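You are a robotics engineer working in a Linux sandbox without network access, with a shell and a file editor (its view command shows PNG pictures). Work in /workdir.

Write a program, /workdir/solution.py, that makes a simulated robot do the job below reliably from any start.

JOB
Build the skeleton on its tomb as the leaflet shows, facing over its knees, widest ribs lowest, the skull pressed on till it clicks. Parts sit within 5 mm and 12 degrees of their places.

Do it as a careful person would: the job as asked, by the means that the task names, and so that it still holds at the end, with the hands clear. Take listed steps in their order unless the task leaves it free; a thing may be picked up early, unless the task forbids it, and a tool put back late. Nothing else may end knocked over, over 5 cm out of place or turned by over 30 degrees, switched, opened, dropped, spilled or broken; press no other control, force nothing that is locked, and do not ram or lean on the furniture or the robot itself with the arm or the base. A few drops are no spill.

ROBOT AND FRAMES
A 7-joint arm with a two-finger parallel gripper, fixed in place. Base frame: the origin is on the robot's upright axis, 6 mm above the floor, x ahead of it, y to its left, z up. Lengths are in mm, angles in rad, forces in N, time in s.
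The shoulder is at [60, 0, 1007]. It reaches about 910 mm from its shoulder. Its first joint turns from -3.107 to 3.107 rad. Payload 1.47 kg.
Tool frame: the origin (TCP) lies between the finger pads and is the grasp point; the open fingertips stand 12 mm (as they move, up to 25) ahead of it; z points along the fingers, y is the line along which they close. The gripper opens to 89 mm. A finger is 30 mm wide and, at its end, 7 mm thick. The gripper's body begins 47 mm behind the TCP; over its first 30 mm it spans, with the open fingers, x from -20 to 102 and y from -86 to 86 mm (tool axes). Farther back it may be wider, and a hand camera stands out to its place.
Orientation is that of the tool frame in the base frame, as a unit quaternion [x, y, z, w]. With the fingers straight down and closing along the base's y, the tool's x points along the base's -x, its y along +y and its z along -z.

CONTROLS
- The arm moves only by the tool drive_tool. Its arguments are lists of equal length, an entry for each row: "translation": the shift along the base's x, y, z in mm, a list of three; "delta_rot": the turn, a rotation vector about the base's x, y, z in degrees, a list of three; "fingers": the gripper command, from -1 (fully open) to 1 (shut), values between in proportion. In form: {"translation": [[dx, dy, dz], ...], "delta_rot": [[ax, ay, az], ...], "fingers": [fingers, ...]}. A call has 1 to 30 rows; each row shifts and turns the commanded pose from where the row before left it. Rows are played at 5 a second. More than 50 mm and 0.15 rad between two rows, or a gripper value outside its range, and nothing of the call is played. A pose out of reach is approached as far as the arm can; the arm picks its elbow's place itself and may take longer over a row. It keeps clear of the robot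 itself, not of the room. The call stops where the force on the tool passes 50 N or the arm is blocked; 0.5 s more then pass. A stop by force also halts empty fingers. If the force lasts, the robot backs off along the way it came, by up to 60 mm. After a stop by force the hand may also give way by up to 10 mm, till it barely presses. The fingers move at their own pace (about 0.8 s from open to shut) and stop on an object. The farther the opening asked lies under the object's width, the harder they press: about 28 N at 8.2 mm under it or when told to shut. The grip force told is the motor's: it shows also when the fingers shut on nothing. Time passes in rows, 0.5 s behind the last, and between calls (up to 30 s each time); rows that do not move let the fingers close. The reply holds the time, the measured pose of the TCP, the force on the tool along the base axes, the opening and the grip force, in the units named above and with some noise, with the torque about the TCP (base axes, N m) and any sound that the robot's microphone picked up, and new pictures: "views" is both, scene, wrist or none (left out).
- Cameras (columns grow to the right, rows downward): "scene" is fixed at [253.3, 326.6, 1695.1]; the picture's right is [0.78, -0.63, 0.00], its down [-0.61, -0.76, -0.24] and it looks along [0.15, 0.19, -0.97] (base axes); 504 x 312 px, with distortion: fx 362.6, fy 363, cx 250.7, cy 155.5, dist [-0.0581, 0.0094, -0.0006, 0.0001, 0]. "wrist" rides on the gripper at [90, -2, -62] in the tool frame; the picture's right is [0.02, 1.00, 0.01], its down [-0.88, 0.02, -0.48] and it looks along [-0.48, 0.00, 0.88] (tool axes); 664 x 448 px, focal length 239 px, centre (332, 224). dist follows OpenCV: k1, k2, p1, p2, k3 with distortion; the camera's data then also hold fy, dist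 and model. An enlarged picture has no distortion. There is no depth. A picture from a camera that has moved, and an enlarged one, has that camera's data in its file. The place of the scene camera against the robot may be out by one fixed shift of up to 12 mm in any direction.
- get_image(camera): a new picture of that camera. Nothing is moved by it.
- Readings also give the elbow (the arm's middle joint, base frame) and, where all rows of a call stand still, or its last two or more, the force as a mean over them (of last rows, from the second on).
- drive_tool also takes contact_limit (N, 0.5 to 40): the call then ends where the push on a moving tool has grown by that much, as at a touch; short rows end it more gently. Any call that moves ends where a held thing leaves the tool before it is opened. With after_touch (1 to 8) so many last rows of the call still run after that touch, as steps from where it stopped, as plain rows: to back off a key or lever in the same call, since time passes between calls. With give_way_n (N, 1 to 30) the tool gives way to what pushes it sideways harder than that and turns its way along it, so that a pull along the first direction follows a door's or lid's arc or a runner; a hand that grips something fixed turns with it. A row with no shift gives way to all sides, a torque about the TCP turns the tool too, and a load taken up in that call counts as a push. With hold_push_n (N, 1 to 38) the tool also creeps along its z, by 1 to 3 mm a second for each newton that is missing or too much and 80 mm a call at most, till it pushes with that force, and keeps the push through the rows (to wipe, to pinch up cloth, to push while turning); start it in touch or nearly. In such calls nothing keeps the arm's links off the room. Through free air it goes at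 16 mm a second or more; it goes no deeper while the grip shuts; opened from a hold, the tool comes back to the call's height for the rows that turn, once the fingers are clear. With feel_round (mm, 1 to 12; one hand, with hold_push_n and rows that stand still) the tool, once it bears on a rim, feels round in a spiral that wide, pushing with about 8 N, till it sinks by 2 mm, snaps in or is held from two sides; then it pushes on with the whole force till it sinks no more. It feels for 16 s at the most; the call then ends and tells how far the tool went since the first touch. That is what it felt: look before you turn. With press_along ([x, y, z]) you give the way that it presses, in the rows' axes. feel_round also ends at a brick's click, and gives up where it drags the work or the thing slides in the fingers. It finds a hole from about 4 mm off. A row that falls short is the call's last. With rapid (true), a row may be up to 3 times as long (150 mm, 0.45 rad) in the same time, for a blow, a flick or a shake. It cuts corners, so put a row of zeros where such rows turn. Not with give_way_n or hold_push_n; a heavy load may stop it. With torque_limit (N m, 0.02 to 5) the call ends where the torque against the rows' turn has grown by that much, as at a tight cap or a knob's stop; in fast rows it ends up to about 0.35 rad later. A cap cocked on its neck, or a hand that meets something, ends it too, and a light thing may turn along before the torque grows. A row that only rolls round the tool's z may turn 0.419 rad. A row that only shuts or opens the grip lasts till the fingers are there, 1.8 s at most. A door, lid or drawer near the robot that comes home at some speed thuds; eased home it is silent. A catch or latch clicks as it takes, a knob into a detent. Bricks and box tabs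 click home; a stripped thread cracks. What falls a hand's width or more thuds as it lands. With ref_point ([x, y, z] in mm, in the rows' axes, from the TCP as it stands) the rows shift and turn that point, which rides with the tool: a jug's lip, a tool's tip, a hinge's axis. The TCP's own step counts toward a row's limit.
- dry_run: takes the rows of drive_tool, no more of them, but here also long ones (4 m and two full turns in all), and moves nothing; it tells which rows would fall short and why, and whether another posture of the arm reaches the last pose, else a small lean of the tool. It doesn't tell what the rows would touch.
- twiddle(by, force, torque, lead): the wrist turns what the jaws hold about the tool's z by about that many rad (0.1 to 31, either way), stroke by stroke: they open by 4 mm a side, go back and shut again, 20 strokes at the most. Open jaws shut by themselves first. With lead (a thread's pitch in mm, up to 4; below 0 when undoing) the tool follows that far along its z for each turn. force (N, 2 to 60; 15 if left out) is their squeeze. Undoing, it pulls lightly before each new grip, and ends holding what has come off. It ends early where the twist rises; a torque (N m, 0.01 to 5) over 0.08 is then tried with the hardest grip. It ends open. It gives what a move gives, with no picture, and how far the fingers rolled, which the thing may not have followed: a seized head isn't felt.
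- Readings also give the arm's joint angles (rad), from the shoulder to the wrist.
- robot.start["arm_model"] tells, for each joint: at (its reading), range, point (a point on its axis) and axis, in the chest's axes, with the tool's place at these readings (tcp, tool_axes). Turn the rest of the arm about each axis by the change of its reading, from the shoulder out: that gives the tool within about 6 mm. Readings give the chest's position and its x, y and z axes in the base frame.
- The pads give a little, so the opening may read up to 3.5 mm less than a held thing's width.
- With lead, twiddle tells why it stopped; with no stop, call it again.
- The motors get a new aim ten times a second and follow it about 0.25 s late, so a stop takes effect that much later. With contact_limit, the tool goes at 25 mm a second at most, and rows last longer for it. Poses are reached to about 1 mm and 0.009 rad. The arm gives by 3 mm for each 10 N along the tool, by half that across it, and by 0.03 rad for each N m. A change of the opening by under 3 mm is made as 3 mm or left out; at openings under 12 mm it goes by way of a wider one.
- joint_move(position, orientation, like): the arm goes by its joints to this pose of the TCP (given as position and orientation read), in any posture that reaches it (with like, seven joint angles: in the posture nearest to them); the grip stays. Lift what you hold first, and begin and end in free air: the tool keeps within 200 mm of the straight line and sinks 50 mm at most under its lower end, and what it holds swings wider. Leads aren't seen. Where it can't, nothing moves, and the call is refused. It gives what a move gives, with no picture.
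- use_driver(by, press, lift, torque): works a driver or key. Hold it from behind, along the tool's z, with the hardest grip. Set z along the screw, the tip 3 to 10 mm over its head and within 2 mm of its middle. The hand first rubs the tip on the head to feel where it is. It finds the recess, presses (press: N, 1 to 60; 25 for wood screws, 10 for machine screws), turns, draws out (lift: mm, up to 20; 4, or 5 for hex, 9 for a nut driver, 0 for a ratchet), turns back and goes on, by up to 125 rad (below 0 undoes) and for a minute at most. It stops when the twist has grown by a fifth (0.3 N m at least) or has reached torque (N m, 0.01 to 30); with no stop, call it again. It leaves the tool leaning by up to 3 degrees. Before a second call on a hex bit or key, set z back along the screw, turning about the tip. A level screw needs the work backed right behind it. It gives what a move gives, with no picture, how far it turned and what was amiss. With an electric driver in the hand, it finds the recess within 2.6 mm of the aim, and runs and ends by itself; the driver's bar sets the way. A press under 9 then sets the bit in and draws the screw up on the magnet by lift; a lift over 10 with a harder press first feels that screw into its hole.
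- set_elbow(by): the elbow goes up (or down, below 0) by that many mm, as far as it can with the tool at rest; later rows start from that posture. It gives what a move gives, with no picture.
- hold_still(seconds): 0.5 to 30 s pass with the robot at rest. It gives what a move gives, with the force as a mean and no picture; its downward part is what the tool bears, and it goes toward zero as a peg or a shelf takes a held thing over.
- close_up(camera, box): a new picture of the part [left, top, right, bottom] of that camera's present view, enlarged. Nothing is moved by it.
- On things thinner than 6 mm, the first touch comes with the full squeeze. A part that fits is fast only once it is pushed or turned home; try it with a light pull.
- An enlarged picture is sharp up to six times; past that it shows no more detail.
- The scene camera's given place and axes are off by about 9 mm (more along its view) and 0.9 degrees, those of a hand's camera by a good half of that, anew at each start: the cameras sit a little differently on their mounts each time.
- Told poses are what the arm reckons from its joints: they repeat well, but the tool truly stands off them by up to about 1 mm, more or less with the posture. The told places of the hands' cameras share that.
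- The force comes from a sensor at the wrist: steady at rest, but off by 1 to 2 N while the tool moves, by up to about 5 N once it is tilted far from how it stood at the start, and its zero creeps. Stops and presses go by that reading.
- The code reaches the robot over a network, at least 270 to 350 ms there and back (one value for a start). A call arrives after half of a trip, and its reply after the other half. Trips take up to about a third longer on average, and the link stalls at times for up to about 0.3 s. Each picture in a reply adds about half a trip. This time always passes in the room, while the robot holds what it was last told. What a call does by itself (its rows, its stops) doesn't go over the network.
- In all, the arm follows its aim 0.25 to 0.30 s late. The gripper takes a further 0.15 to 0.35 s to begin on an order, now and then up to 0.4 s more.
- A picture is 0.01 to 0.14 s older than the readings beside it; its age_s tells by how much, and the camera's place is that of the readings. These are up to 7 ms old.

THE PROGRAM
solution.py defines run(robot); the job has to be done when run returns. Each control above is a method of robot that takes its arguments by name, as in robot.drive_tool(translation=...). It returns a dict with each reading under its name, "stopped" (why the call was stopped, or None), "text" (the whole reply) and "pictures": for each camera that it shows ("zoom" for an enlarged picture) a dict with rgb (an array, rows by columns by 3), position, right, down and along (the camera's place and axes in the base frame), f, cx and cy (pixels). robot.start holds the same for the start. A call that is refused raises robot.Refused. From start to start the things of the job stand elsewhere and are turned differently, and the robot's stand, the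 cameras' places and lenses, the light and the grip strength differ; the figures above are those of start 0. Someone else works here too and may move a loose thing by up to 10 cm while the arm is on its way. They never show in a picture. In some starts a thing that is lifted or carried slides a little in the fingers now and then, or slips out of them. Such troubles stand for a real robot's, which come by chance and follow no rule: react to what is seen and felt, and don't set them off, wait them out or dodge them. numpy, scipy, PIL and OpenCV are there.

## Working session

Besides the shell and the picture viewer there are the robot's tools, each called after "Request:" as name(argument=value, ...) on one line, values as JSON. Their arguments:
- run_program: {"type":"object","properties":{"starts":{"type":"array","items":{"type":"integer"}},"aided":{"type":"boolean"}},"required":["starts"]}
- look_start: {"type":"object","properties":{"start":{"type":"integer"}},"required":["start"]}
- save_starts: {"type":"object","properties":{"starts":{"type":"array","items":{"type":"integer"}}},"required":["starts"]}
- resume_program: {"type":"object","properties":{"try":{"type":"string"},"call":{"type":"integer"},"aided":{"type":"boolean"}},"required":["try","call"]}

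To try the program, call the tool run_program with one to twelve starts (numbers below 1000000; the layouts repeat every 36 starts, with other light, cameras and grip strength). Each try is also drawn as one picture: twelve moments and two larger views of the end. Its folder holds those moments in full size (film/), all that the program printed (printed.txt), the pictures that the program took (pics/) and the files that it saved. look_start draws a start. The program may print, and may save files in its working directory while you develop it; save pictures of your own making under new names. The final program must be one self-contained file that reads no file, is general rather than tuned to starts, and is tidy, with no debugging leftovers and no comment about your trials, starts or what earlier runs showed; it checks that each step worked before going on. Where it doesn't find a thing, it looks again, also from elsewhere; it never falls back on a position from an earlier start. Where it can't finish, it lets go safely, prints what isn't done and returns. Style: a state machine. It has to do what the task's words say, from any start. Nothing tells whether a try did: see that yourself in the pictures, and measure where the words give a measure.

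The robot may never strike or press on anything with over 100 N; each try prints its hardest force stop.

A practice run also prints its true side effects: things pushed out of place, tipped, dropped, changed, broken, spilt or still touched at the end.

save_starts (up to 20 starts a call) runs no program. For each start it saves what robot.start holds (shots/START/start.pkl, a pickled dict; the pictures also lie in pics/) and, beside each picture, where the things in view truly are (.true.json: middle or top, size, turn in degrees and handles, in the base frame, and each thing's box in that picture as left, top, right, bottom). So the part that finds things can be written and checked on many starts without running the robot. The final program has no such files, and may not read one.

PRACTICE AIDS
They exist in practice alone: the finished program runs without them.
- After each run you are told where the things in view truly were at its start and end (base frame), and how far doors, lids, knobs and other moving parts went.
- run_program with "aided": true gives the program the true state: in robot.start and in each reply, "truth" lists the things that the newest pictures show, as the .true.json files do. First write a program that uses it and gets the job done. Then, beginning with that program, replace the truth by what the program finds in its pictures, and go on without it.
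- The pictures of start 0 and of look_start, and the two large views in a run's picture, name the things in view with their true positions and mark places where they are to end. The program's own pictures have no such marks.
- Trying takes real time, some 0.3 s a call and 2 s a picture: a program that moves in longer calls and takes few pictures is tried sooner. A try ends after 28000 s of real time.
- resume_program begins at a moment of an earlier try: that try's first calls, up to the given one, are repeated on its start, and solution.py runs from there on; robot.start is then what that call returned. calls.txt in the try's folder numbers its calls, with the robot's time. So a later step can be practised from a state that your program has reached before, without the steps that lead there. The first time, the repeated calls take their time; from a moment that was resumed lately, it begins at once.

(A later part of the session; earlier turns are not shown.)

```bash
cd /workdir && cat src/70_builder.py
```

```text
# ---------------------------------------------------------------- the state machine

class State(Enum):
    SURVEY = auto()
    MOVE_TOMB = auto()
    CHOOSE = auto()
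    NUDGE = auto()
    APPROACH = auto()
    GRIP = auto()
    CARRY = auto()
    AIM = auto()
    ADAPT = auto()
    SET_DOWN = auto()
    LEAVE = auto()
    INSERT = auto()
    RELEASE = auto()
    PRESS = auto()
    INSPECT = auto()
    RECOVER = auto()
    GIVE_UP = auto()
    DONE = auto()


class Builder:
    """Each state has a method of its name, which does its work, checks it and gives the next state."""

    PATIENCE = 15  # setbacks in one step before the job is given up
    TRIES = 5      # to place a bone before it is put down and taken anew

    def __init__(self, robot):
        overhead = camera_pose(robot.start["pictures"]["scene"])
        level = robot.start["chest position"][2] - 270.0
        self.scene = Scene(apply(overhead, (0, 0, (level - overhead[2, 3]) / overhead[2, 2])))
        self.arm = Arm(robot, self.scene)
        self.surveyor = Surveyor(self.arm, self.scene)
        self.plan = None
        self.failed_grips = []
        self.setbacks = Counter()
        self.tries = self.tomb_moves = 0
        self.skull_home = False

    def run(self):
        state = State.SURVEY
        while state is not State.DONE:
            if self.setbacks[self.step] >= self.PATIENCE:
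                state = State.GIVE_UP
            try:
                state = getattr(self, state.name.lower())()
            except (Setback, self.arm.robot.Refused) as setback:
                print(f"{state.name}: {setback}")
                self.setbacks[self.step] += 1
                state = State.DONE if state is State.GIVE_UP else State.RECOVER

    # ---- the states

    def survey(self):
        self.surveyor.survey()
        scene = self.scene
        cramped = flat_gap(flat_tree(scene.fixtures()), scene.leg_room()) < 4 and self.tomb_moves < 3
        far = self.arm.model.reach(scene.tomb.point(POST)) > EASY_REACH and not self.tomb_moves
        return State.MOVE_TOMB if (cramped or far) and self.step <= step_of(PELVIS) else State.CHOOSE

    def move_tomb(self):
        """Take most of the tomb's weight by its post and slide it to where it can be worked on."""
        arm, scene = self.arm, self.scene
        move = Planner(arm, scene, scene.tomb, *scene.placed).tomb_move()
        if move is None:
            return State.CHOOSE
        hold = inv(scene.tomb.pose) @ move[0]
        arm.set_opening(30)
        arm.travel(raised(move[0], HOVER))
        self.measure_box(scene.tomb, [arm.look(scene.tomb.skin())])
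        if arm.creep(scene.tomb.pose @ hold, stride=5) > 3:
            raise Setback("the fingers met something on their way to the post")
        unloaded, height = arm.force[2], arm.aim[2, 3]
        arm.move_fingers(0)
        while unloaded - arm.force[2] < 12 and arm.tool[2, 3] < height + 1.5 and arm.aim[2, 3] < height + 20:
            arm.drive(raised(arm.aim, 1.5))
        lift = arm.aim[2, 3] - height
        arm.drive(raised(move[1], lift), stride=3)
        arm.drive(move[1], stride=1.5)
        arm.move_fingers(30)
        scene.tomb.pose = move[1] @ inv(hold)
        self.tomb_moves += 1
        arm.drive(raised(arm.aim, HOVER), stride=10)
        return State.SURVEY

    def choose(self):
        """Plan the next move: clear the legs' room, else do the next step, else make its bone easier to take."""
        if step_of(SKULL) in self.scene.placed and not self.skull_home:
            return State.PRESS
        if self.step == len(STEPS):
            return State.INSPECT
        if not self.candidates():
            self.setbacks[self.step] += 3
            raise Setback(f"no {STEPS[self.step][0].name} is found")
        self.plan = (cheapest(self.plan_aside(bone) for bone in self.scene.loose if self.hinders_legs(bone))
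                     or self.plan_step() or cheapest(self.plan_aside(bone) for bone in self.candidates()))
        return State.APPROACH if self.plan else State.NUDGE

    def nudge(self):
        arm = self.arm
        bones = [bone for bone in self.candidates() if not self.scene.in_holder(bone)]
        if not bones:
            raise Setback(f"there is no way to take the {STEPS[self.step][0].name}")
        start, end = Planner(arm, self.scene, bones[0]).nudge(bones[0])
        arm.set_opening(0)
        arm.travel(drawn_back(start, HOVER))
        self.scene.loose.remove(bones[0])
        if arm.creep(start, stride=5) < 3:
            arm.creep(end, stride=4, limit=4)
        arm.drive(drawn_back(arm.aim, 40), stride=10)
        self.setbacks[self.step] += 1
        return State.SURVEY

    def approach(self):
        """Go over the bone and see that it is still as it was planned for."""
        arm, plan, bone = self.arm, self.plan, self.plan.bone
        self.failed_grips.append(plan.grip)
        arm.set_opening(plan.grip.opening)
        arm.travel(drawn_back(bone.pose @ plan.grip.tool, HOVER), plan.pick_swivel)
        self.scene.loose.remove(bone)
        plan.bone = self.measure_loose(bone)
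        if alike(plan.bone.pose, bone.pose, 3, 5):
            return State.GRIP
        self.scene.loose.append(plan.bone)
        self.failed_grips.pop()
        self.setbacks[self.step] += 0.3
        return State.CHOOSE

    def grip(self):
        arm, grip, bone = self.arm, self.plan.grip, self.plan.bone
        tool = bone.pose @ grip.tool
        if not arm.drive(tool, stride=5, contact_limit=5):
            if distance(arm.tool, tool) > 2.5:
                raise Setback(f"the fingers met something on their way to the {bone.shape.name}")
            arm.drive(raised(arm.aim, 0.8))
        before, unloaded = arm.tool, arm.force
        arm.move_fingers(0)
        if not -4.5 < arm.opening - grip.width < 2.5:
            raise Setback(f"the fingers did not close on the {bone.shape.name}")
        if not self.scene.in_holder(bone):
            arm.drive(raised(arm.aim, 20), stride=5, still=0)
        elif not arm.draw_out(unloaded):
            raise Setback(f"the {bone.shape.name} sticks in the holder")
        arm.held = bone.at(inv(before) @ bone.pose)
        self.check_hold()
        self.tries = 0
        return State.CARRY

    def carry(self):
        arm, plan = self.arm, self.plan
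        arm.travel(aiming(plan.goal.pose @ inv(arm.held.pose), plan.goal, plan.aside), plan.place_swivel)
        self.check_hold()
        return State.AIM

    def aim(self):
        """See how the bone sits in the fingers and, in the same picture, where its post or socket is."""
        arm, plan = self.arm, self.plan
        mouth = plan.goal.pose[:3, 3] + (0 if arm.held.shape.pegged else plan.goal.slide) * UP
        close = arm.look(np.r_[apply(arm.tool, arm.held.skin()), mouth + 12 * np.c_[circle(8), np.zeros(8)]], 5)
        held = self.measure_hold(close)
        if not alike(inv(arm.held.pose), plan.grip.tool, 3, 8):
            return State.ADAPT
        if not plan.goal.slide:
            return State.SET_DOWN
        plan.goal.pose = self.measure_seat(close, held) @ plan.goal.pose
        return State.INSERT

    def adapt(self):
        """The bone has slid in the fingers: go on if it can still be placed like that."""
        plan = self.plan
        grip = replace(plan.grip, tool=inv(self.arm.held.pose))
        nearly = replace(plan.goal, pose=raised(plan.goal.pose, 3))
        cost, swivel, aside = Planner(self.arm, self.scene).placing(plan.bone, grip, nearly)
        self.tries += 1
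        if cost == np.inf or self.tries > self.TRIES:
            raise Setback(f"the {plan.bone.shape.name} has slid too far in the fingers")
        self.plan = replace(plan, grip=grip, place_swivel=swivel, aside=aside)
        return State.CARRY

    def set_down(self):
        tool = self.plan.goal.pose @ inv(self.arm.held.pose)
        self.arm.drive(raised(tool, AIM_HEIGHT), stride=10)
        self.arm.creep(raised(tool, -0.5), stride=2)
        return State.LEAVE

    def leave(self):
        """Let go of a bone that is to be taken anew."""
        plan = self.plan
        self.open_and_withdraw()
        self.setbacks[self.step] += 0.7
        self.failed_grips = []
        if lean_of(plan.goal.pose) > 5 and not plan.bone.shape.pegged:
            return State.SURVEY
        self.scene.loose.append(self.measure_loose(plan.bone.at(plan.goal.pose)))
        return State.CHOOSE

    def insert(self):
        """Lower the bone home, looking before and after it enters; back off if it does not go."""
        arm, goal, kind = self.arm, self.plan.goal, self.plan.bone.shape
        seat = goal.pose @ inv(arm.held.pose)
        arm.drive(raised(seat, goal.slide + AIM_HEIGHT), stride=10, still=0)
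        arm.settle(raised(seat, goal.slide + 6))
        arm.settle(raised(seat, goal.slide + 2.5))
        arm.clicked = False
        home = (self.lined_up(1.6) and arm.creep(raised(seat, goal.slide - 7), stride=1.2) < 3
                and self.lined_up(2.5) and arm.creep(raised(seat, -0.5), stride=4) < (6 if kind is SKULL else 4))
        self.check_hold()
        if home:
            return State.LEAVE if goal.step is None else State.RELEASE
        arm.drive(raised(seat, goal.slide + AIM_HEIGHT), stride=6)
        arm.drive(aiming(seat, goal, self.plan.aside), stride=10, still=3)
        self.check_hold()
        self.tries += 1
        if self.tries > self.TRIES:
            raise Setback(f"the {kind.name} does not go home")
        return State.AIM

    def release(self):
        arm, scene, step = self.arm, self.scene, self.plan.goal.step
        self.open_and_withdraw()
        place = scene.place(step)
        seen = fit(place, [arm.look(place.skin())], (0.5, 0.5, 1, 1.5, 1.5, 4, 0), 4.0, scene.points(clutter=False))
        if seen.score < 0.35:
            raise Setback(f"the {place.shape.name} is not seen in its place")
        scene.note_placed(step, seen)
        self.skull_home |= place.shape is SKULL and arm.clicked
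        self.failed_grips = []
        return State.CHOOSE

    def press(self):
        """Press on the skull with shut fingers, ever harder and giving way sideways, till it clicks."""
        arm = self.arm
        crown = self.scene.place(step_of(SKULL)).point((0, 0, SKULL.skin()[:, 2].max()))
        tool = hand_pose(crown + tip_reach(0) * UP, arm.model.bearing(crown))
        arm.set_opening(0)
        arm.travel(raised(tool, 25))
        unloaded, arm.clicked = arm.force, False
        arm.creep(tool, stride=3)
        for _ in range(30):
            clicked = arm.clicked
            if (arm.force - unloaded)[2] > 44 or not arm.ease(-2.5, unloaded) or clicked:
                break
        arm.drive(raised(tool, 35), stride=6)
        self.skull_home = arm.clicked
        if not self.skull_home:
            raise Setback("the skull did not click")
        return State.CHOOSE

    def inspect(self):
        """Look at the skeleton from three sides. The stack is right if its top is."""
        scene = self.scene
        steps = [step for step, (kind, _) in enumerate(STEPS) if kind in (LEG, SHOULDERS, SKULL, ARM)]
        views = self.surveyor.observe(np.vstack([scene.place(step).skin() for step in steps]), 3,
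                                      without=(scene.tomb, *scene.placed))
        self.measure_box(scene.tomb, views)
        for step in steps:
            place, seen = scene.place(step), self.surveyor.see_place(step, views)
            if seen.score < 0.35 or not alike(seen.pose, place.pose, 4.5, 11):
                if place.shape.pegged:
                    del scene.placed[step]
                    raise Setback(f"one {place.shape.name} is out of place")
                print(f"Not confirmed: the {place.shape.name} is not seen in its place.")
        print("All bones are on the tomb and the skull has clicked.")
        return State.DONE

    def recover(self):
        self.let_go()
        return State.SURVEY

    def give_up(self):
        undone = [kind.name for step, (kind, _) in enumerate(STEPS) if step not in self.scene.placed]
        print("Not done:", ", ".join(undone + ["the skull's click"] * (not self.skull_home)) or "the last check")
        self.let_go()
        return State.DONE

    # ---- what to do next

    @property
    def step(self):
        return self.scene.step

    def candidates(self):
        return [bone for bone in self.scene.loose if bone.shape is STEPS[self.step][0]]

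    def goals(self, step):
        """Where to let go of a step's bone: on its seat or, where the hand cannot get that far, low on the post."""
        scene, place = self.scene, self.scene.place(step)
        if place.shape is ARM:
            place.pose = scene.built(step_of(SHOULDERS)).pose @ inv(scene.place(step_of(SHOULDERS)).pose) @ place.pose
        slide = PEG_LENGTH * place.scale if place.shape.pegged else scene.tomb.point(POST)[2] - place.position[2]
        return [Goal(raised(place.pose, short) @ turn("z", yaw), step, slide - short, 4 + short / 8 if short else 0)
                for yaw in place.shape.symmetries for short in np.arange(0, max(slide - 58, 1), 14)]

    def plan_step(self):
        """The best plan for the next step. Of a pair of limbs, the first leaves the other the side that suits it."""
        arm, scene, kind, bones = self.arm, self.scene, STEPS[self.step][0], self.candidates()
        sides, plans = self.scene.open_steps(kind), []
        for bone, step in itertools.product(bones, sides):
            plan = Planner(arm, scene, bone).plan(bone, self.goals(step), self.failed_grips)
            if plan and len(bones) == len(sides) == 2:
                sequel = Planner(arm, scene, *bones).plan(bones[bone is bones[0]], self.goals(sum(sides) - step))
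                plan.cost += sequel.cost if sequel else 30
            plans.append(plan)
        return cheapest(plans)

    def hinders_legs(self, bone):
        """Whether a bone lies where a leg goes, or would be shut in by it."""
        room = self.scene.leg_room()
        gap = flat_gap(flat_tree(bone.skin()), room)
        if gap > 50 or bone.shape is LEG or self.scene.in_holder(bone):
            return False
        return gap < 6 or not Planner(self.arm, self.scene, bone, reserved=room).plan(bone, self.goals(step_of(bone.shape)))

    def plan_aside(self, bone):
        goals = [goal for step in self.scene.open_steps(bone.shape) for goal in self.goals(step)]
        return Planner(self.arm, self.scene, bone).plan_aside(bone, goals, self.failed_grips)

    # ---- checks

    def holding(self):
        """Whether the fingers are still on the bone, and not shut or on the post."""
        return self.arm.held is not None and self.arm.opening > 0.62 * self.plan.grip.width

    def check_hold(self):
        if not self.holding():
            raise Setback(f"the {self.plan.bone.shape.name} is no longer in the fingers")

    def measure_loose(self, bone):
        """See exactly how a bone lies under the hand."""
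        lean = 3 if lean_of(bone.pose) > 0.01 or bone.shape.pegged else 0
        seen = fit(bone, [self.arm.look(bone.skin(), 15)], (4, 4, 0.1, lean, lean, 8, 0), 4.0,
                   self.scene.points(clutter=False))
        if seen.score < FOUND:
            raise Setback(f"the {bone.shape.name} is no longer as it was")
        return self.scene.as_gripped(seen)

    def measure_hold(self, view):
        """See how the bone sits in the fingers; it counts as slid only if that fits the picture better."""
        held, middle = self.arm.held, self.plan.grip.middle
        about = dict(axes=view.tool[:3, :3], pivot=apply(view.tool, middle))
        seen = fit(held.at(view.tool @ held.pose), [view], (0.4, 1, 0.4, 2, 2, 4, 0), 2.0, **about)
        slides = itertools.product(((0, 0), (0, 6), (5, 0), (-5, 0), (0, -5), (0, 12)), (0, 12, -12, 25, -25, 40, -40))
        for count, ((x, z), pitch) in enumerate(slides):
            if count and seen.score > 0.75:
                break
            guess = held.at(view.tool @ shift(x, 0, z) @ turn_about(middle, pitch * Y) @ held.pose)
            slid = fit(guess, [view], (3, 1, 3, 3, 8, 5, 0), 4.0, **about)
            if slid.score > seen.score + (0.1 if count else 0.05):
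                seen = slid
        if seen.score < FOUND:
            raise Setback(f"the {seen.shape.name} is not seen well in the fingers")
        self.arm.held = seen.at(inv(view.tool) @ seen.pose)
        return seen

    def lined_up(self, within):
        """Whether the held bone is seen upright, with its hole or the tip of its peg on the goal's line."""
        self.check_hold()
        held = self.measure_hold(self.arm.look(apply(self.arm.tool, self.arm.held.skin())))
        entry = held.point((0, 0, -PEG_LENGTH * held.shape.pegged))
        return norm((entry - self.plan.goal.pose[:3, 3])[:2]) < within and lean_of(held.pose) < 10

    def measure_box(self, box, views, *held):
        """See where the tomb or the holder is now, unless it is hidden. Gives how it has moved."""
        others = np.vstack([self.scene.points(box, clutter=False)] + [bone.skin() for bone in held])
        if not in_sight(box, views, others):
            return np.eye(4)
        before, seen = box.pose, fit(box, views, (3, 3, 0, 0, 0, 2, 0), 3.0, others)
        if seen.score < 0.4:
            raise Setback(f"the {'tomb' if box.shape is TOMB else 'holder'} is no longer where it was")
        box.pose = seen.pose
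        return seen.pose @ inv(before)

    def measure_seat(self, close, held):
        """See where the tomb, holder or shoulder bone is that is to take the held bone. Gives how it has moved."""
        scene, step = self.scene, step_of(SHOULDERS)
        box = scene.holder if self.plan.goal.step is None else scene.tomb
        views, others = [close, self.arm.look(box.skin())], np.r_[scene.points(step, clutter=False), held.skin()]
        if held.shape is not ARM or box is scene.holder or not in_sight(scene.built(step), views, others):
            return self.measure_box(box, views, held)
        before = scene.built(step)
        seen = fit(before, views, (1, 1, 0.2, 0.3, 0.5, 2, 0), 3.0, others)
        if seen.score < 0.4:
            raise Setback("the shoulder bone is no longer where it was")
        scene.note_placed(step, seen)
        return seen.pose @ inv(before.pose)

    # ---- letting go

    def open_and_withdraw(self):
        self.arm.move_fingers(self.plan.grip.opening - 4)
        self.arm.held = None
        self.arm.drive(drawn_back(self.arm.aim, self.plan.goal.retreat), stride=10, still=3)

    def let_go(self):
        """Get the hand clear, laying whatever it holds on a free part of the table."""
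        arm = self.arm
        arm.drive(still=4)
        if self.holding() and arm.draw_out(arm.force) and self.holding():
            bone = arm.held.at(hand_pose(arm.tool[:3, 3], arm.model.bearing(self.scene.middle), 10) @ arm.held.pose)
            tool = cheapest(Planner(arm, self.scene).free_goals(bone, [bone.pose])).pose @ inv(arm.held.pose)
            arm.travel(raised(tool, 40))
            arm.drive(raised(tool, -20), stride=3, contact_limit=3)
        arm.move_fingers(max(arm.opening + PLAY, 30))
        arm.held = None
        arm.drive(drawn_back(arm.aim, 40), stride=8)


def run(robot):
    Builder(robot).run()
```

```bash
cd /workdir && cat src/10_geometry.py src/20_shapes.py src/22_kit.py src/25_hand.py
```

```text
import itertools
from collections import Counter
from dataclasses import dataclass, replace
from enum import Enum, auto
from functools import cached_property
from typing import NamedTuple

import cv2
import numpy as np
from scipy import ndimage
from scipy.optimize import least_squares
from scipy.spatial import ConvexHull, cKDTree
from scipy.spatial.transform import Rotation

UP = np.array([0.0, 0.0, 1.0])
inv = np.linalg.inv
norm = np.linalg.norm


# ---------------------------------------------------------------- geometry
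# A pose is a 4 x 4 matrix. Lengths are in mm, angles in degrees unless said otherwise.

def pose(position=(0, 0, 0), rotation=None):
    result = np.eye(4)
    result[:3, 3] = position
    if rotation is not None:
        result[:3, :3] = rotation
    return result


def shift(x=0.0, y=0.0, z=0.0):
    return pose((x, y, z))


def turn(axis, degrees):
    return pose(rotation=Rotation.from_euler(axis, degrees, degrees=True).as_matrix())


def standing(position, yaw):
    return pose(position) @ turn("z", yaw)


def turn_about(point, rotation_vector):
    return pose(point, Rotation.from_rotvec(rotation_vector, degrees=True).as_matrix()) @ pose(-np.asarray(point))


def apply(frame, points):
    return np.asarray(points, float) @ frame[:3, :3].T + frame[:3, 3]


def yaw_of(frame):
    return bearing_of(frame[:, 0])


def lean_of(frame):
    return np.degrees(np.arccos(np.clip(frame[2, 2], -1, 1)))


def rotation_between(start, end):
    """The rotation vector (base axes, degrees) that takes one pose's axes to another's."""
    return Rotation.from_matrix(end[:3, :3] @ start[:3, :3].T).as_rotvec(degrees=True)


def distance(one, other):
    return norm(one[:3, 3] - other[:3, 3])


def alike(one, other, apart, angle):
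    return distance(one, other) < apart and norm(rotation_between(one, other)) < angle


def between(start, end, share):
    """The start pose, shifted by a share of the way to the end pose."""
    return pose(share * (end[:3, 3] - start[:3, 3])) @ start


def worst(costs):
    """The highest of the costs; none is worked out after an endless one."""
    highest = 0.0
    for cost in costs:
        highest = max(highest, cost)
        if highest == np.inf:
            break
    return highest


def flat_tree(points):
    return cKDTree(points[:, :2])


def flat_gap(tree, points):
    """The least distance, seen from above and up to 100, between a tree's points and others."""
    return min(tree.query(points[:, :2], distance_upper_bound=100)[0].min(initial=100), 100)


def wrap(degrees):
    return (degrees + 180.0) % 360.0 - 180.0


def unit(vectors):
    return vectors / np.maximum(norm(vectors, axis=-1, keepdims=True), 1e-9)


def heading(degrees):
    return np.array([np.cos(np.radians(degrees)), np.sin(np.radians(degrees)), 0.0])


def bearing_of(vector):
    return np.degrees(np.arctan2(vector[1], vector[0]))


def circle(count):
    angles = np.arange(count) * 2 * np.pi / count
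    return np.c_[np.cos(angles), np.sin(angles)]


# ---------------------------------------------------------------- shapes

class Solid:
    """The convex hull of some ellipsoids, each given as (centre, radius or three radii)."""

    def __init__(self, *ellipsoids, traced=True):
        self.centres = np.array([centre for centre, _ in ellipsoids], float)
        self.radii = np.maximum([np.ones(3) * radii for _, radii in ellipsoids], 0.01)
        self.traced = traced

    def skin(self, spacing):
        """Points all over the surface."""
        ways = unit(np.array([w for w in itertools.product(range(-2, 3), repeat=3) if any(w)], float))
        cloud = (self.centres + self.radii * ways[:, None]).reshape(-1, 3)
        points = []
        for corners in cloud[ConvexHull(cloud).simplices]:
            steps = int(np.ceil(norm(corners - np.roll(corners, 1, 0), axis=1).max() / spacing * 1.5))
            i, j = np.triu_indices(steps + 1)
            points.append(np.c_[i, j - i, steps - j] @ corners / steps)
        return np.vstack(points)


@dataclass
class Rim:
    """A sharp edge, seen when one of its faces looks at the camera. A dark rim is a
    closed loop round something dark, anticlockwise as seen from outside."""
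    points: np.ndarray
    faces: list
    dark: bool = False
    weight: float = 1.0
    painted: bool = False

    def faces_eye(self, eye):
        return (np.array(self.faces) @ unit(eye - self.points.mean(0))).max() > (0.3 if self.dark else 0.03)


class Shape:
    """A union of solids, with its sharp edges."""

    RING = circle(40)

    def __init__(self, solids, rims=()):
        self.solids, self.rims, self.cloud = solids, rims, None
        self.centres = np.vstack([solid.centres for solid in solids])[:, None]
        self.radii = np.vstack([solid.radii for solid in solids])[:, None]
        self.ends = np.cumsum([len(solid.centres) for solid in solids])[:-1] * len(self.RING)

    def grazing_points(self, eye):
        """For each solid, where lines of sight from the eye graze its ellipsoids."""
        to_eye = (eye - self.centres) / self.radii
        far = np.maximum(norm(to_eye, axis=2, keepdims=True), 1.001)
        first = unit(np.cross(to_eye, [0.36, 0.8, 0.48]))
        ring = self.RING[:, :1] * first + self.RING[:, 1:] * np.cross(to_eye / far, first)
        points = self.centres + self.radii * (to_eye / far ** 2 + ring * np.sqrt(1 - far ** -2))
        return np.split(points.reshape(-1, 3), self.ends)

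    def skin(self):
        """Points about 3 mm apart on the surface."""
        if self.cloud is None:
            points = np.vstack([solid.skin(3.0) for solid in self.solids])
            points = points[np.argsort(-norm(points - points.mean(0), axis=1))]
            self.cloud = points[np.unique(np.round(points / 3.0), axis=0, return_index=True)[1]]
        return self.cloud


def ball(centre, radii, **options):
    return Solid((centre, radii), **options)


def rod(start, end, radius, end_radius=None, **options):
    return Solid((start, radius), (end, radius if end_radius is None else end_radius), **options)


def drum(x, y, low, high, across, along=None, **options):
    radii = (across, along or across, 0)
    return rod((x, y, low), (x, y, high), radii, **options)


def box_corners(low, high):
    return np.array(list(itertools.product(*zip(low, high))), float)


def block(corners, **options):
    return Solid(*[(corner, 0) for corner in corners], **options)


def square(x, y, z, half, half_y=None):
    signs = np.array([(1, 1), (-1, 1), (-1, -1), (1, -1), (1, 1)])
    return np.c_[signs * (half, half_y or half) + (x, y), np.full(5, z)]


def socket(x, y, z, half, weight=4.0):
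    return Rim(square(x, y, z, half), [UP], dark=True, weight=weight)


def bore(x, height, half):
    """Both mouths of a square hole that goes right through."""
    return [socket(x, 0, height, half), Rim(square(x, 0, 0, half)[::-1], [-UP], dark=True, weight=4.0)]


def dark_oval(centre, radii, yaw, pitch):
    frame = standing(centre, yaw) @ turn("x", 90 + pitch)
    loop = np.c_[circle(24) * radii, np.zeros(24)]
    return Rim(apply(frame, np.r_[loop, loop[:1]]), [frame[:3, 2]], dark=True, weight=1.5, painted=True)


def arc(x, y, z, radius, start=0, end=360):
    return Rim(np.array([(x, y, z) + radius * heading(a) for a in np.linspace(start, end, 41)]), [UP])


def box_rims(x, y, half_x, half_y, low, high, foot=True):
    """The edges of an upright box."""
    top, bottom = square(x, y, high, half_x, half_y), square(x, y, low, half_x, half_y)
    rims = []
    for k in range(4):
        side, before = heading(90 * k + 90), heading(90 * k)
        rims += [Rim(top[k:k + 2], [UP]), Rim(np.array([top[k], bottom[k]]), [side, before])]
        if foot:
            rims.append(Rim(bottom[k:k + 2], [side], weight=0.3))
    return rims


# ---------------------------------------------------------------- the kit
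# Shapes are at the kit's nominal size; its scale is measured at each start. The origin of
# a bone is where its hole or peg meets its seat, z is up and the front is toward -y.

TOP = 70.0
POST = np.array([0.0, 14.0, 179.0])
PEG_LENGTH = 13.0
CRANIUM = (0.0, -3.1, 27.0)
HOLDER_SOCKETS = np.array([(24, -43.7, TOP), (-24, -43.7, TOP), (-26, 0.4, TOP), (-26, 44.5, TOP)])


def tomb_shape():
    foot, neck, tip = square(0, 14, TOP, 3.5), square(0, 14, POST[2] - 3.8, 3.5), square(*POST, 1.8)
    rims = box_rims(0, 0, 60, 40, 0, TOP) + [socket(x, -14, TOP, 3.2) for x in (21, -21)]
    rims += [Rim(np.array([foot[k], neck[k]]), [heading(90 * k), heading(90 * k + 90)]) for k in range(4)]
    return Shape([block(box_corners((-60, -40, 0), (60, 40, TOP)), traced=False),
                  block(np.r_[foot, neck, tip], traced=False)], rims + [Rim(tip, [UP], weight=3.0)])


def holder_shape(sockets=()):
    return Shape([block(box_corners((-45, -62.5, 0), (45, 62.5, TOP)), traced=False)],
                 box_rims(0, 0, 45, 62.5, 0, TOP) + [socket(*mouth, 3.4) for mouth in sockets])


def peg():
    return block(np.r_[square(0, 0, 2, 3.04), square(0, 0, 2 - PEG_LENGTH, 3.04), square(0, 0, -PEG_LENGTH, 2.0)])


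def leg_shape():
    shin = [((side * x, y, z), 2.85) for side in (1, -1) for x, y, z in ((2.85, -50, 9), (3.3, -54.2, -55.4))]
    foot = [((0, -55.5, -55.8), 2.1), ((4.8, -73.4, -60.3), 2.2), ((-4.8, -73.4, -60.3), 2.2)]
    return Shape([peg(), ball((0, 0, 8), 8.1), rod((0, 0, 8), (0, -48, 9), 5.9), Solid(*shin), Solid(*foot),
                  rod((2.35, -49.9, 9.05), (-2.35, -49.9, 9.05), 6.15), ball((0, -54.2, -55.4), 5.7)])


def arm_shape():
    forearm = [((x + side * 2, 0, z), 4.4) for side in (1, -1) for x, z in ((30.65, 15.6), (35.95, 42.85))]
    digits = [rod((36, 0, 43.4), (36 + x, 0, z), 1.8)
              for x, z in ((-10.2, 55.95), (-5.2, 63.1), (0, 65.5), (5.2, 63.1), (10.2, 55.95))]
    return Shape([peg(), ball((0, 0, 7.6), 7.6), rod((0, 0, 7.6), (30, 0, 12.6), 5.05), ball((30, 0, 12.6), 6.9),
                  Solid(*forearm), ball((36, 0, 47.6), (7.65, 5.4, 7.1))] + digits)


def pelvis_shape():
    solids = [drum(0, 0, 0, 20, 10.3)]
    for side in (1, -1):
        solids += [Solid(((side * 16.8, 0, 20), (11, 5.7, 0)), ((side * 16.4, 0, 14.6), (11.5, 7.2, 4)),
                         ((side * 14, 0, 8), (8, 5, 2))), ball((side * 11.4, 0, 4.5), (7.7, 10.7, 4.5))]
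    return Shape(solids, bore(0, 20, 3.75) + [arc(0, 0, 20, 10.4, 35, 145), arc(0, 0, 20, 10.4, 215, 325)])


def vertebra_shape():
    flanges = [Solid(((0, 0, z), (9.2, 9.2, 0)), ((0, 0, z + 1.5), (10.3, 10.3, 0)), ((0, 0, z + 3), (9.2, 9.2, 0)))
               for z in (0, 8)]
    return Shape(flanges + [drum(0, 0, 0, 11, 8)], bore(0, 11, 3.75) + [arc(0, 0, 11, 9.2)])


def rib_shape(half_width, half_depth):
    ring = circle(20) * (half_width, half_depth) - (0, half_depth)
    solids = [rod((*p, z), (*q, z), 2.55) for z in (3, 11) for p, q in zip(ring, np.roll(ring, 1, 0))]
    return Shape(solids + [drum(0, 0, 0, 14, 8.75), drum(0, -2 * half_depth, 0, 14, 4.75, 3.7)],
                 bore(0, 14, 3.75) + [arc(0, 0, 14, 8.75)])


def shoulder_shape():
    solids = [drum(0, 0, 0, 13, 8.75)]
    rims = bore(0, 13, 3.75) + [arc(0, 0, 13, 8.75, 40, 140), arc(0, 0, 13, 8.75, 220, 320)]
    for side, outward in ((1, 0), (-1, 180)):
        solids += [drum(side * 34, 0, 0, 13, 8.15), rod((side * 6, 0, 6.5), (side * 28, 0, 6.5), (1, 7, 6.5), (1, 5, 6.4))]
        rims += bore(side * 34, 13, 3.2) + [arc(side * 34, 0, 13, 8.15, outward - 150, outward + 150)]
    return Shape(solids, rims)


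def skull_shape():
    solids = [ball(CRANIUM, (20.3, 21.75, 19)), drum(0, 0, 0, 14, 9.4),
              Solid(((0, -11.4, 5.6), (13.25, 12.8, 5.6)), ((0, -10.9, 0), (11.6, 12.0, 0)))]
    rims = [dark_oval((0, -22.85, 17.55), (1.85, 2.55), 0, 9), bore(0, 0, 3.8)[1]]
    for side in (1, -1):
        solids.append(ball((side * 12.4, -16, 18), 6.0))
        rims.append(dark_oval((side * 8.75, -21.85, 27.6), (5.35, 5.85), side * 26.5, -3.5))
    return Shape(solids, rims)


class Hold(NamedTuple):
    """A point between the pads, the line they close along, a cost, and how far the tips may reach past the point."""
    point: tuple
    line: tuple
    cost: float = 0.0
    depth: float = 14.0


class Kind(Shape):
    """A kind of bone.

    holds: where it can be gripped.
    best_seen_from: where the camera should be while the bone is held.
    symmetries: the turns about z after which it is the same.
    tumbles_about: fallen over, it has this axis either level or upright.
    pegged: it is a limb with a peg, not a bone with a hole for the post.
    reversible: it is the same upside down."""

    def __init__(self, name, shape, holds, best_seen_from=UP, symmetries=(0,), tumbles_about="z",
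                 pegged=False, reversible=False):
        super().__init__(shape.solids, shape.rims)
        self.name, self.holds, self.best_seen_from = name, holds, unit(np.array(best_seen_from, float))
        self.symmetries, self.tumbles_about = symmetries, tumbles_about
        self.pegged, self.reversible = pegged, reversible

    def attitudes(self, fallen):
        """Turns that cover the ways in which it may lie."""
        tips = [np.eye(4)]
        if fallen:
            tips += [turn("x", angle) for angle in (90, 180, 270)] + [turn("y", angle) for angle in (90, 270)]
            if self.tumbles_about == "any":
                tips += [turn("x", lean) @ turn("z", angle) for lean in range(25, 180, 26) for angle in range(0, 360, 30)]
            elif self.tumbles_about == "z":
                tips += [turn("x", 90) @ turn("z", angle) for angle in range(45, 360, 90)]
            else:
                tips += [turn(self.tumbles_about, angle) for angle in range(0, 360, 15) if angle % 90]
        return [turn("z", yaw) @ tip for tip in tips if lean_of(tip) < 95 or not self.reversible
                for yaw in range(0, 360 if fallen else 360 // len(self.symmetries), 15)]


X, Y = np.eye(3)[:2]


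def rib_kind(name, half_width, half_depth):
    holds = [Hold((0, -half_depth, 9), heading(angle), {0: 0, 90: 0.3}.get(angle, 3)) for angle in range(0, 180, 15)]
    return Kind(name, rib_shape(half_width, half_depth), holds, reversible=True)


def skull_holds():
    lines = [unit(np.array(line, float)) for line in itertools.product((1, 0, -1), repeat=3) if line > (0, 0, 0)]
    return [Hold(CRANIUM, line, 1 - np.abs(line).max()) for line in lines if abs(line[2]) < 0.9]


THIGH, SHIN = (0, -25.5, 8.5), (0, -52.3, -26)
LEG_HOLDS = [Hold(THIGH, X), Hold(THIGH, UP, 4), Hold(SHIN, Y, 4), Hold(SHIN, X, 4)]
ARM_HOLDS = [Hold((34.5, 0, 35), Y), Hold((33.5, 0, 30), (5, 0, -1), 6), Hold((15, 0, 10), (-1, 0, 6), 6)]
SHOULDER_HOLDS = ([Hold((x, 0, 8), Y, abs(x) / 9) for x in (0, 34, -34)]
                  + [Hold((0, y, 6.5), UP, 4, depth=4) for y in (7, -7)])

TOMB, HOLDER, HOLDER_BLOCK = tomb_shape(), holder_shape(HOLDER_SOCKETS), holder_shape()
LEG = Kind("leg", leg_shape(), LEG_HOLDS, (0, 1, 1), tumbles_about="x", pegged=True)
ARM = Kind("arm", arm_shape(), ARM_HOLDS, (-1, 0, 1), tumbles_about="y", pegged=True)
PELVIS = Kind("pelvis", pelvis_shape(), [Hold((0, 0, 14), Y), Hold((0, 0, 16), X, 1)], UP, (0, 180), "x")
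VERTEBRA = Kind("vertebra", vertebra_shape(), [Hold((0, 0, 9), heading(angle)) for angle in range(0, 180, 30)],
                UP, (0, 90, 180, 270), reversible=True)
WIDE_RIBS = rib_kind("wide ribs", 26.3, 17.0)
MIDDLE_RIBS = rib_kind("middle ribs", 21.3, 15.5)
NARROW_RIBS = rib_kind("narrow ribs", 16.3, 14.0)
SHOULDERS = Kind("shoulder bone", shoulder_shape(), SHOULDER_HOLDS, UP, (0, 180), "x", reversible=True)
SKULL = Kind("skull", skull_shape(), skull_holds(), (0, -1, 0.8), tumbles_about="any")

# The leaflet's steps: each bone and its place on the tomb.
STEPS = [(LEG, standing((21, -14, TOP), 0)), (LEG, standing((-21, -14, TOP), 0))]
STEPS += [(kind, shift(0, POST[1], TOP + height)) for kind, height in (
    (PELVIS, 0), (VERTEBRA, 20), (VERTEBRA, 31), (WIDE_RIBS, 42), (MIDDLE_RIBS, 56), (NARROW_RIBS, 70),
    (SHOULDERS, 84), (SKULL, 97))]
STEPS += [(ARM, standing((34, POST[1], TOP + 97), 0)), (ARM, standing((-34, POST[1], TOP + 97), 180))]


def step_of(kind):
    return [kind for kind, _ in STEPS].index(kind)


# ---------------------------------------------------------------- the gripper and the arm

def tip_reach(opening):
    """How far the fingertips stand ahead of the TCP; they swing on 55 mm links."""
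    return np.sqrt(55.0 ** 2 - (opening / 2 - 9.0) ** 2) - 30.0


def finger_boxes(opening):
    """Boxes (low corner, high corner; tool frame) round the fingers and their links."""
    half, tip = opening / 2, tip_reach(opening)
    boxes = [((-15.5, half, tip - 41), (15.5, half + 7, tip)),
             ((-9, half + 7, tip - 48), (9, half + 14, tip - 8)),
             ((-16, half + 4, tip - 56), (16, half + 22, tip - 39)),
             ((-16, half + 4, tip - 68), (16, half + 33, tip - 50)),
             ((-16, min(half + 6, 14 + half / 3), -95), (16, max(half + 36, 55), tip - 62))]
    boxes += [((a[0], -b[1], a[2]), (b[0], -a[1], b[2])) for a, b in boxes]
    return np.array(boxes, float)


def body_boxes(lens):
    """Boxes round the gripper's body, the wrist, and the camera whose lens is at the given place."""
    x, y, z = lens
    return np.array([((-26, -42, -75), (26, 42, -47)), ((-32, -52, -105), (32, 52, -70)),
                     ((-38, -52, -155), (38, 52, -105)), ((-46, -46, -300), (46, 46, -150)),
                     ((-58, -17, -122), (-30, 17, -82)),
                     ((x - 18, y - 14, z - 42), (x + 18, y + 14, z - 3)),
                     ((55, min(y, 0) - 7, z - 56), (x, max(y, 0) + 7, z - 22)),
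                     ((30, min(y, 0) - 7, -135), (60, max(y, 0) + 7, -98))], float)


def gap_to_boxes(points, boxes):
    """The least distance from points to boxes, up to 25; below zero if a point lies inside one."""
    for axis in (1, 0, 2):
        points = points[(points[:, axis] > boxes[:, 0, axis].min() - 25) & (points[:, axis] < boxes[:, 1, axis].max() + 25)]
    if not len(points):
        return 25.0
    middle, half = boxes.mean(1).astype(np.float32), np.ptp(boxes, axis=1).astype(np.float32) / 2
    beyond = np.abs(points.T.astype(np.float32)[:, None] - middle.T[..., None]) - half.T[..., None]
    deepest = beyond.max(0).min()
    return float(deepest if deepest < 0 else min(25.0, np.sqrt((np.maximum(beyond, 0) ** 2).sum(0).min())))


def lowest_corner(tool, boxes):
    return tool[2, 3] + (boxes * tool[2, :3]).min(1).sum(1).min()


class Kinematics:
    """The arm's joints, from the model that the robot tells at the start."""

    def __init__(self, start):
        model = start["arm_model"]
        chest = pose(start["chest position"], np.array(start["chest axes"]).T)
        self.zero = np.array(model["at"])
        self.low, self.high = np.array(model["range"]).T
        self.points = apply(chest, model["point"])
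        self.axes = unit(np.array(model["axis"]) @ chest[:3, :3].T)
        self.crosses = np.array([np.cross(np.eye(3), axis) for axis in self.axes])
        self.tool = chest @ pose(model["tcp"], Rotation.from_matrix(np.array(model["tool_axes"]).T).as_matrix())
        self.shoulder = self.points[1]

    def bearing(self, point):
        return bearing_of(point - self.shoulder)

    def reach(self, points):
        return norm((points - self.shoulder)[..., :2], axis=-1)

    def forward(self, joints):
        """The tool's pose, and a point on each joint's axis and its direction."""
        angles = (joints - self.zero)[:, None, None]
        turns = np.eye(3) + np.sin(angles) * self.crosses + (1 - np.cos(angles)) * (self.crosses @ self.crosses)
        rotation, offset, points, axes = np.eye(3), np.zeros(3), [], []
        for point, axis, joint in zip(self.points, self.axes, turns):
            points.append(rotation @ point + offset)
            axes.append(rotation @ axis)
            rotation = rotation @ joint
            offset = points[-1] - rotation @ point
        return pose(offset, rotation) @ self.tool, np.array(points), np.array(axes)

    def follow(self, tool, joints):
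        """The joint angles for a pose that are near the given ones and have the same third, or None."""
        joints, free = np.array(joints), [0, 1, 3, 4, 5, 6]
        for _ in range(25):
            now, points, axes = self.forward(joints)
            error = np.r_[(tool[:3, 3] - now[:3, 3]) / 300, np.radians(rotation_between(now, tool))]
            if np.abs(error).max() < 1e-3:
                return joints if joints[3] > 0.55 else None
            slopes = np.c_[np.cross(axes, now[:3, 3] - points) / 300, axes][free]
            step = np.linalg.solve(slopes @ slopes.T + 1e-3 * np.eye(6), slopes @ error)
            joints[free] += step * min(1.0, 0.5 / np.abs(step).max())
        return None

    def solve(self, tool, swivel=0.0, leeway=0.08):
        """The joint angles for a pose with the third joint at swivel (rad), or None. They keep a leeway (rad)
        to the ends of their ranges, the elbow bent, and the hand off the robot's stand."""
        wrist = apply(tool, (0, 0, -247))
        bearing, (x, y, z) = self.bearing(wrist), (self.shoulder - wrist) @ tool[:3, :3]
        if np.hypot(np.hypot(x, y) - 76, z) > 647 or self.reach(wrist) < 190 or self.reach(tool[:3, 3]) < 240:
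            return None
        roll = wrap(bearing - np.degrees(np.arctan2(tool[0, 1], -tool[1, 1])))
        joints = self.follow(tool, (np.radians(bearing) - 0.6 * swivel, 0.3 + 0.6 * abs(swivel), swivel,
                                    1.5, -0.8 * swivel, 1.3, np.radians(roll)))
        if joints is None or max(abs(joints[0]), np.radians(abs(bearing))) > 1.85 or joints[3] < 0.62:
            return None
        joints[6] = np.radians(wrap(np.degrees(joints[6])))
        return joints if min((joints - self.low).min(), (self.high - joints).min()) > leeway else None


def hand_pose(position, camera_side, tilt=0.0):
    """The tool pointing down, its camera toward a heading and then raised by a tilt."""
    return standing(position, camera_side) @ turn("y", -tilt) @ turn("x", 180)
```

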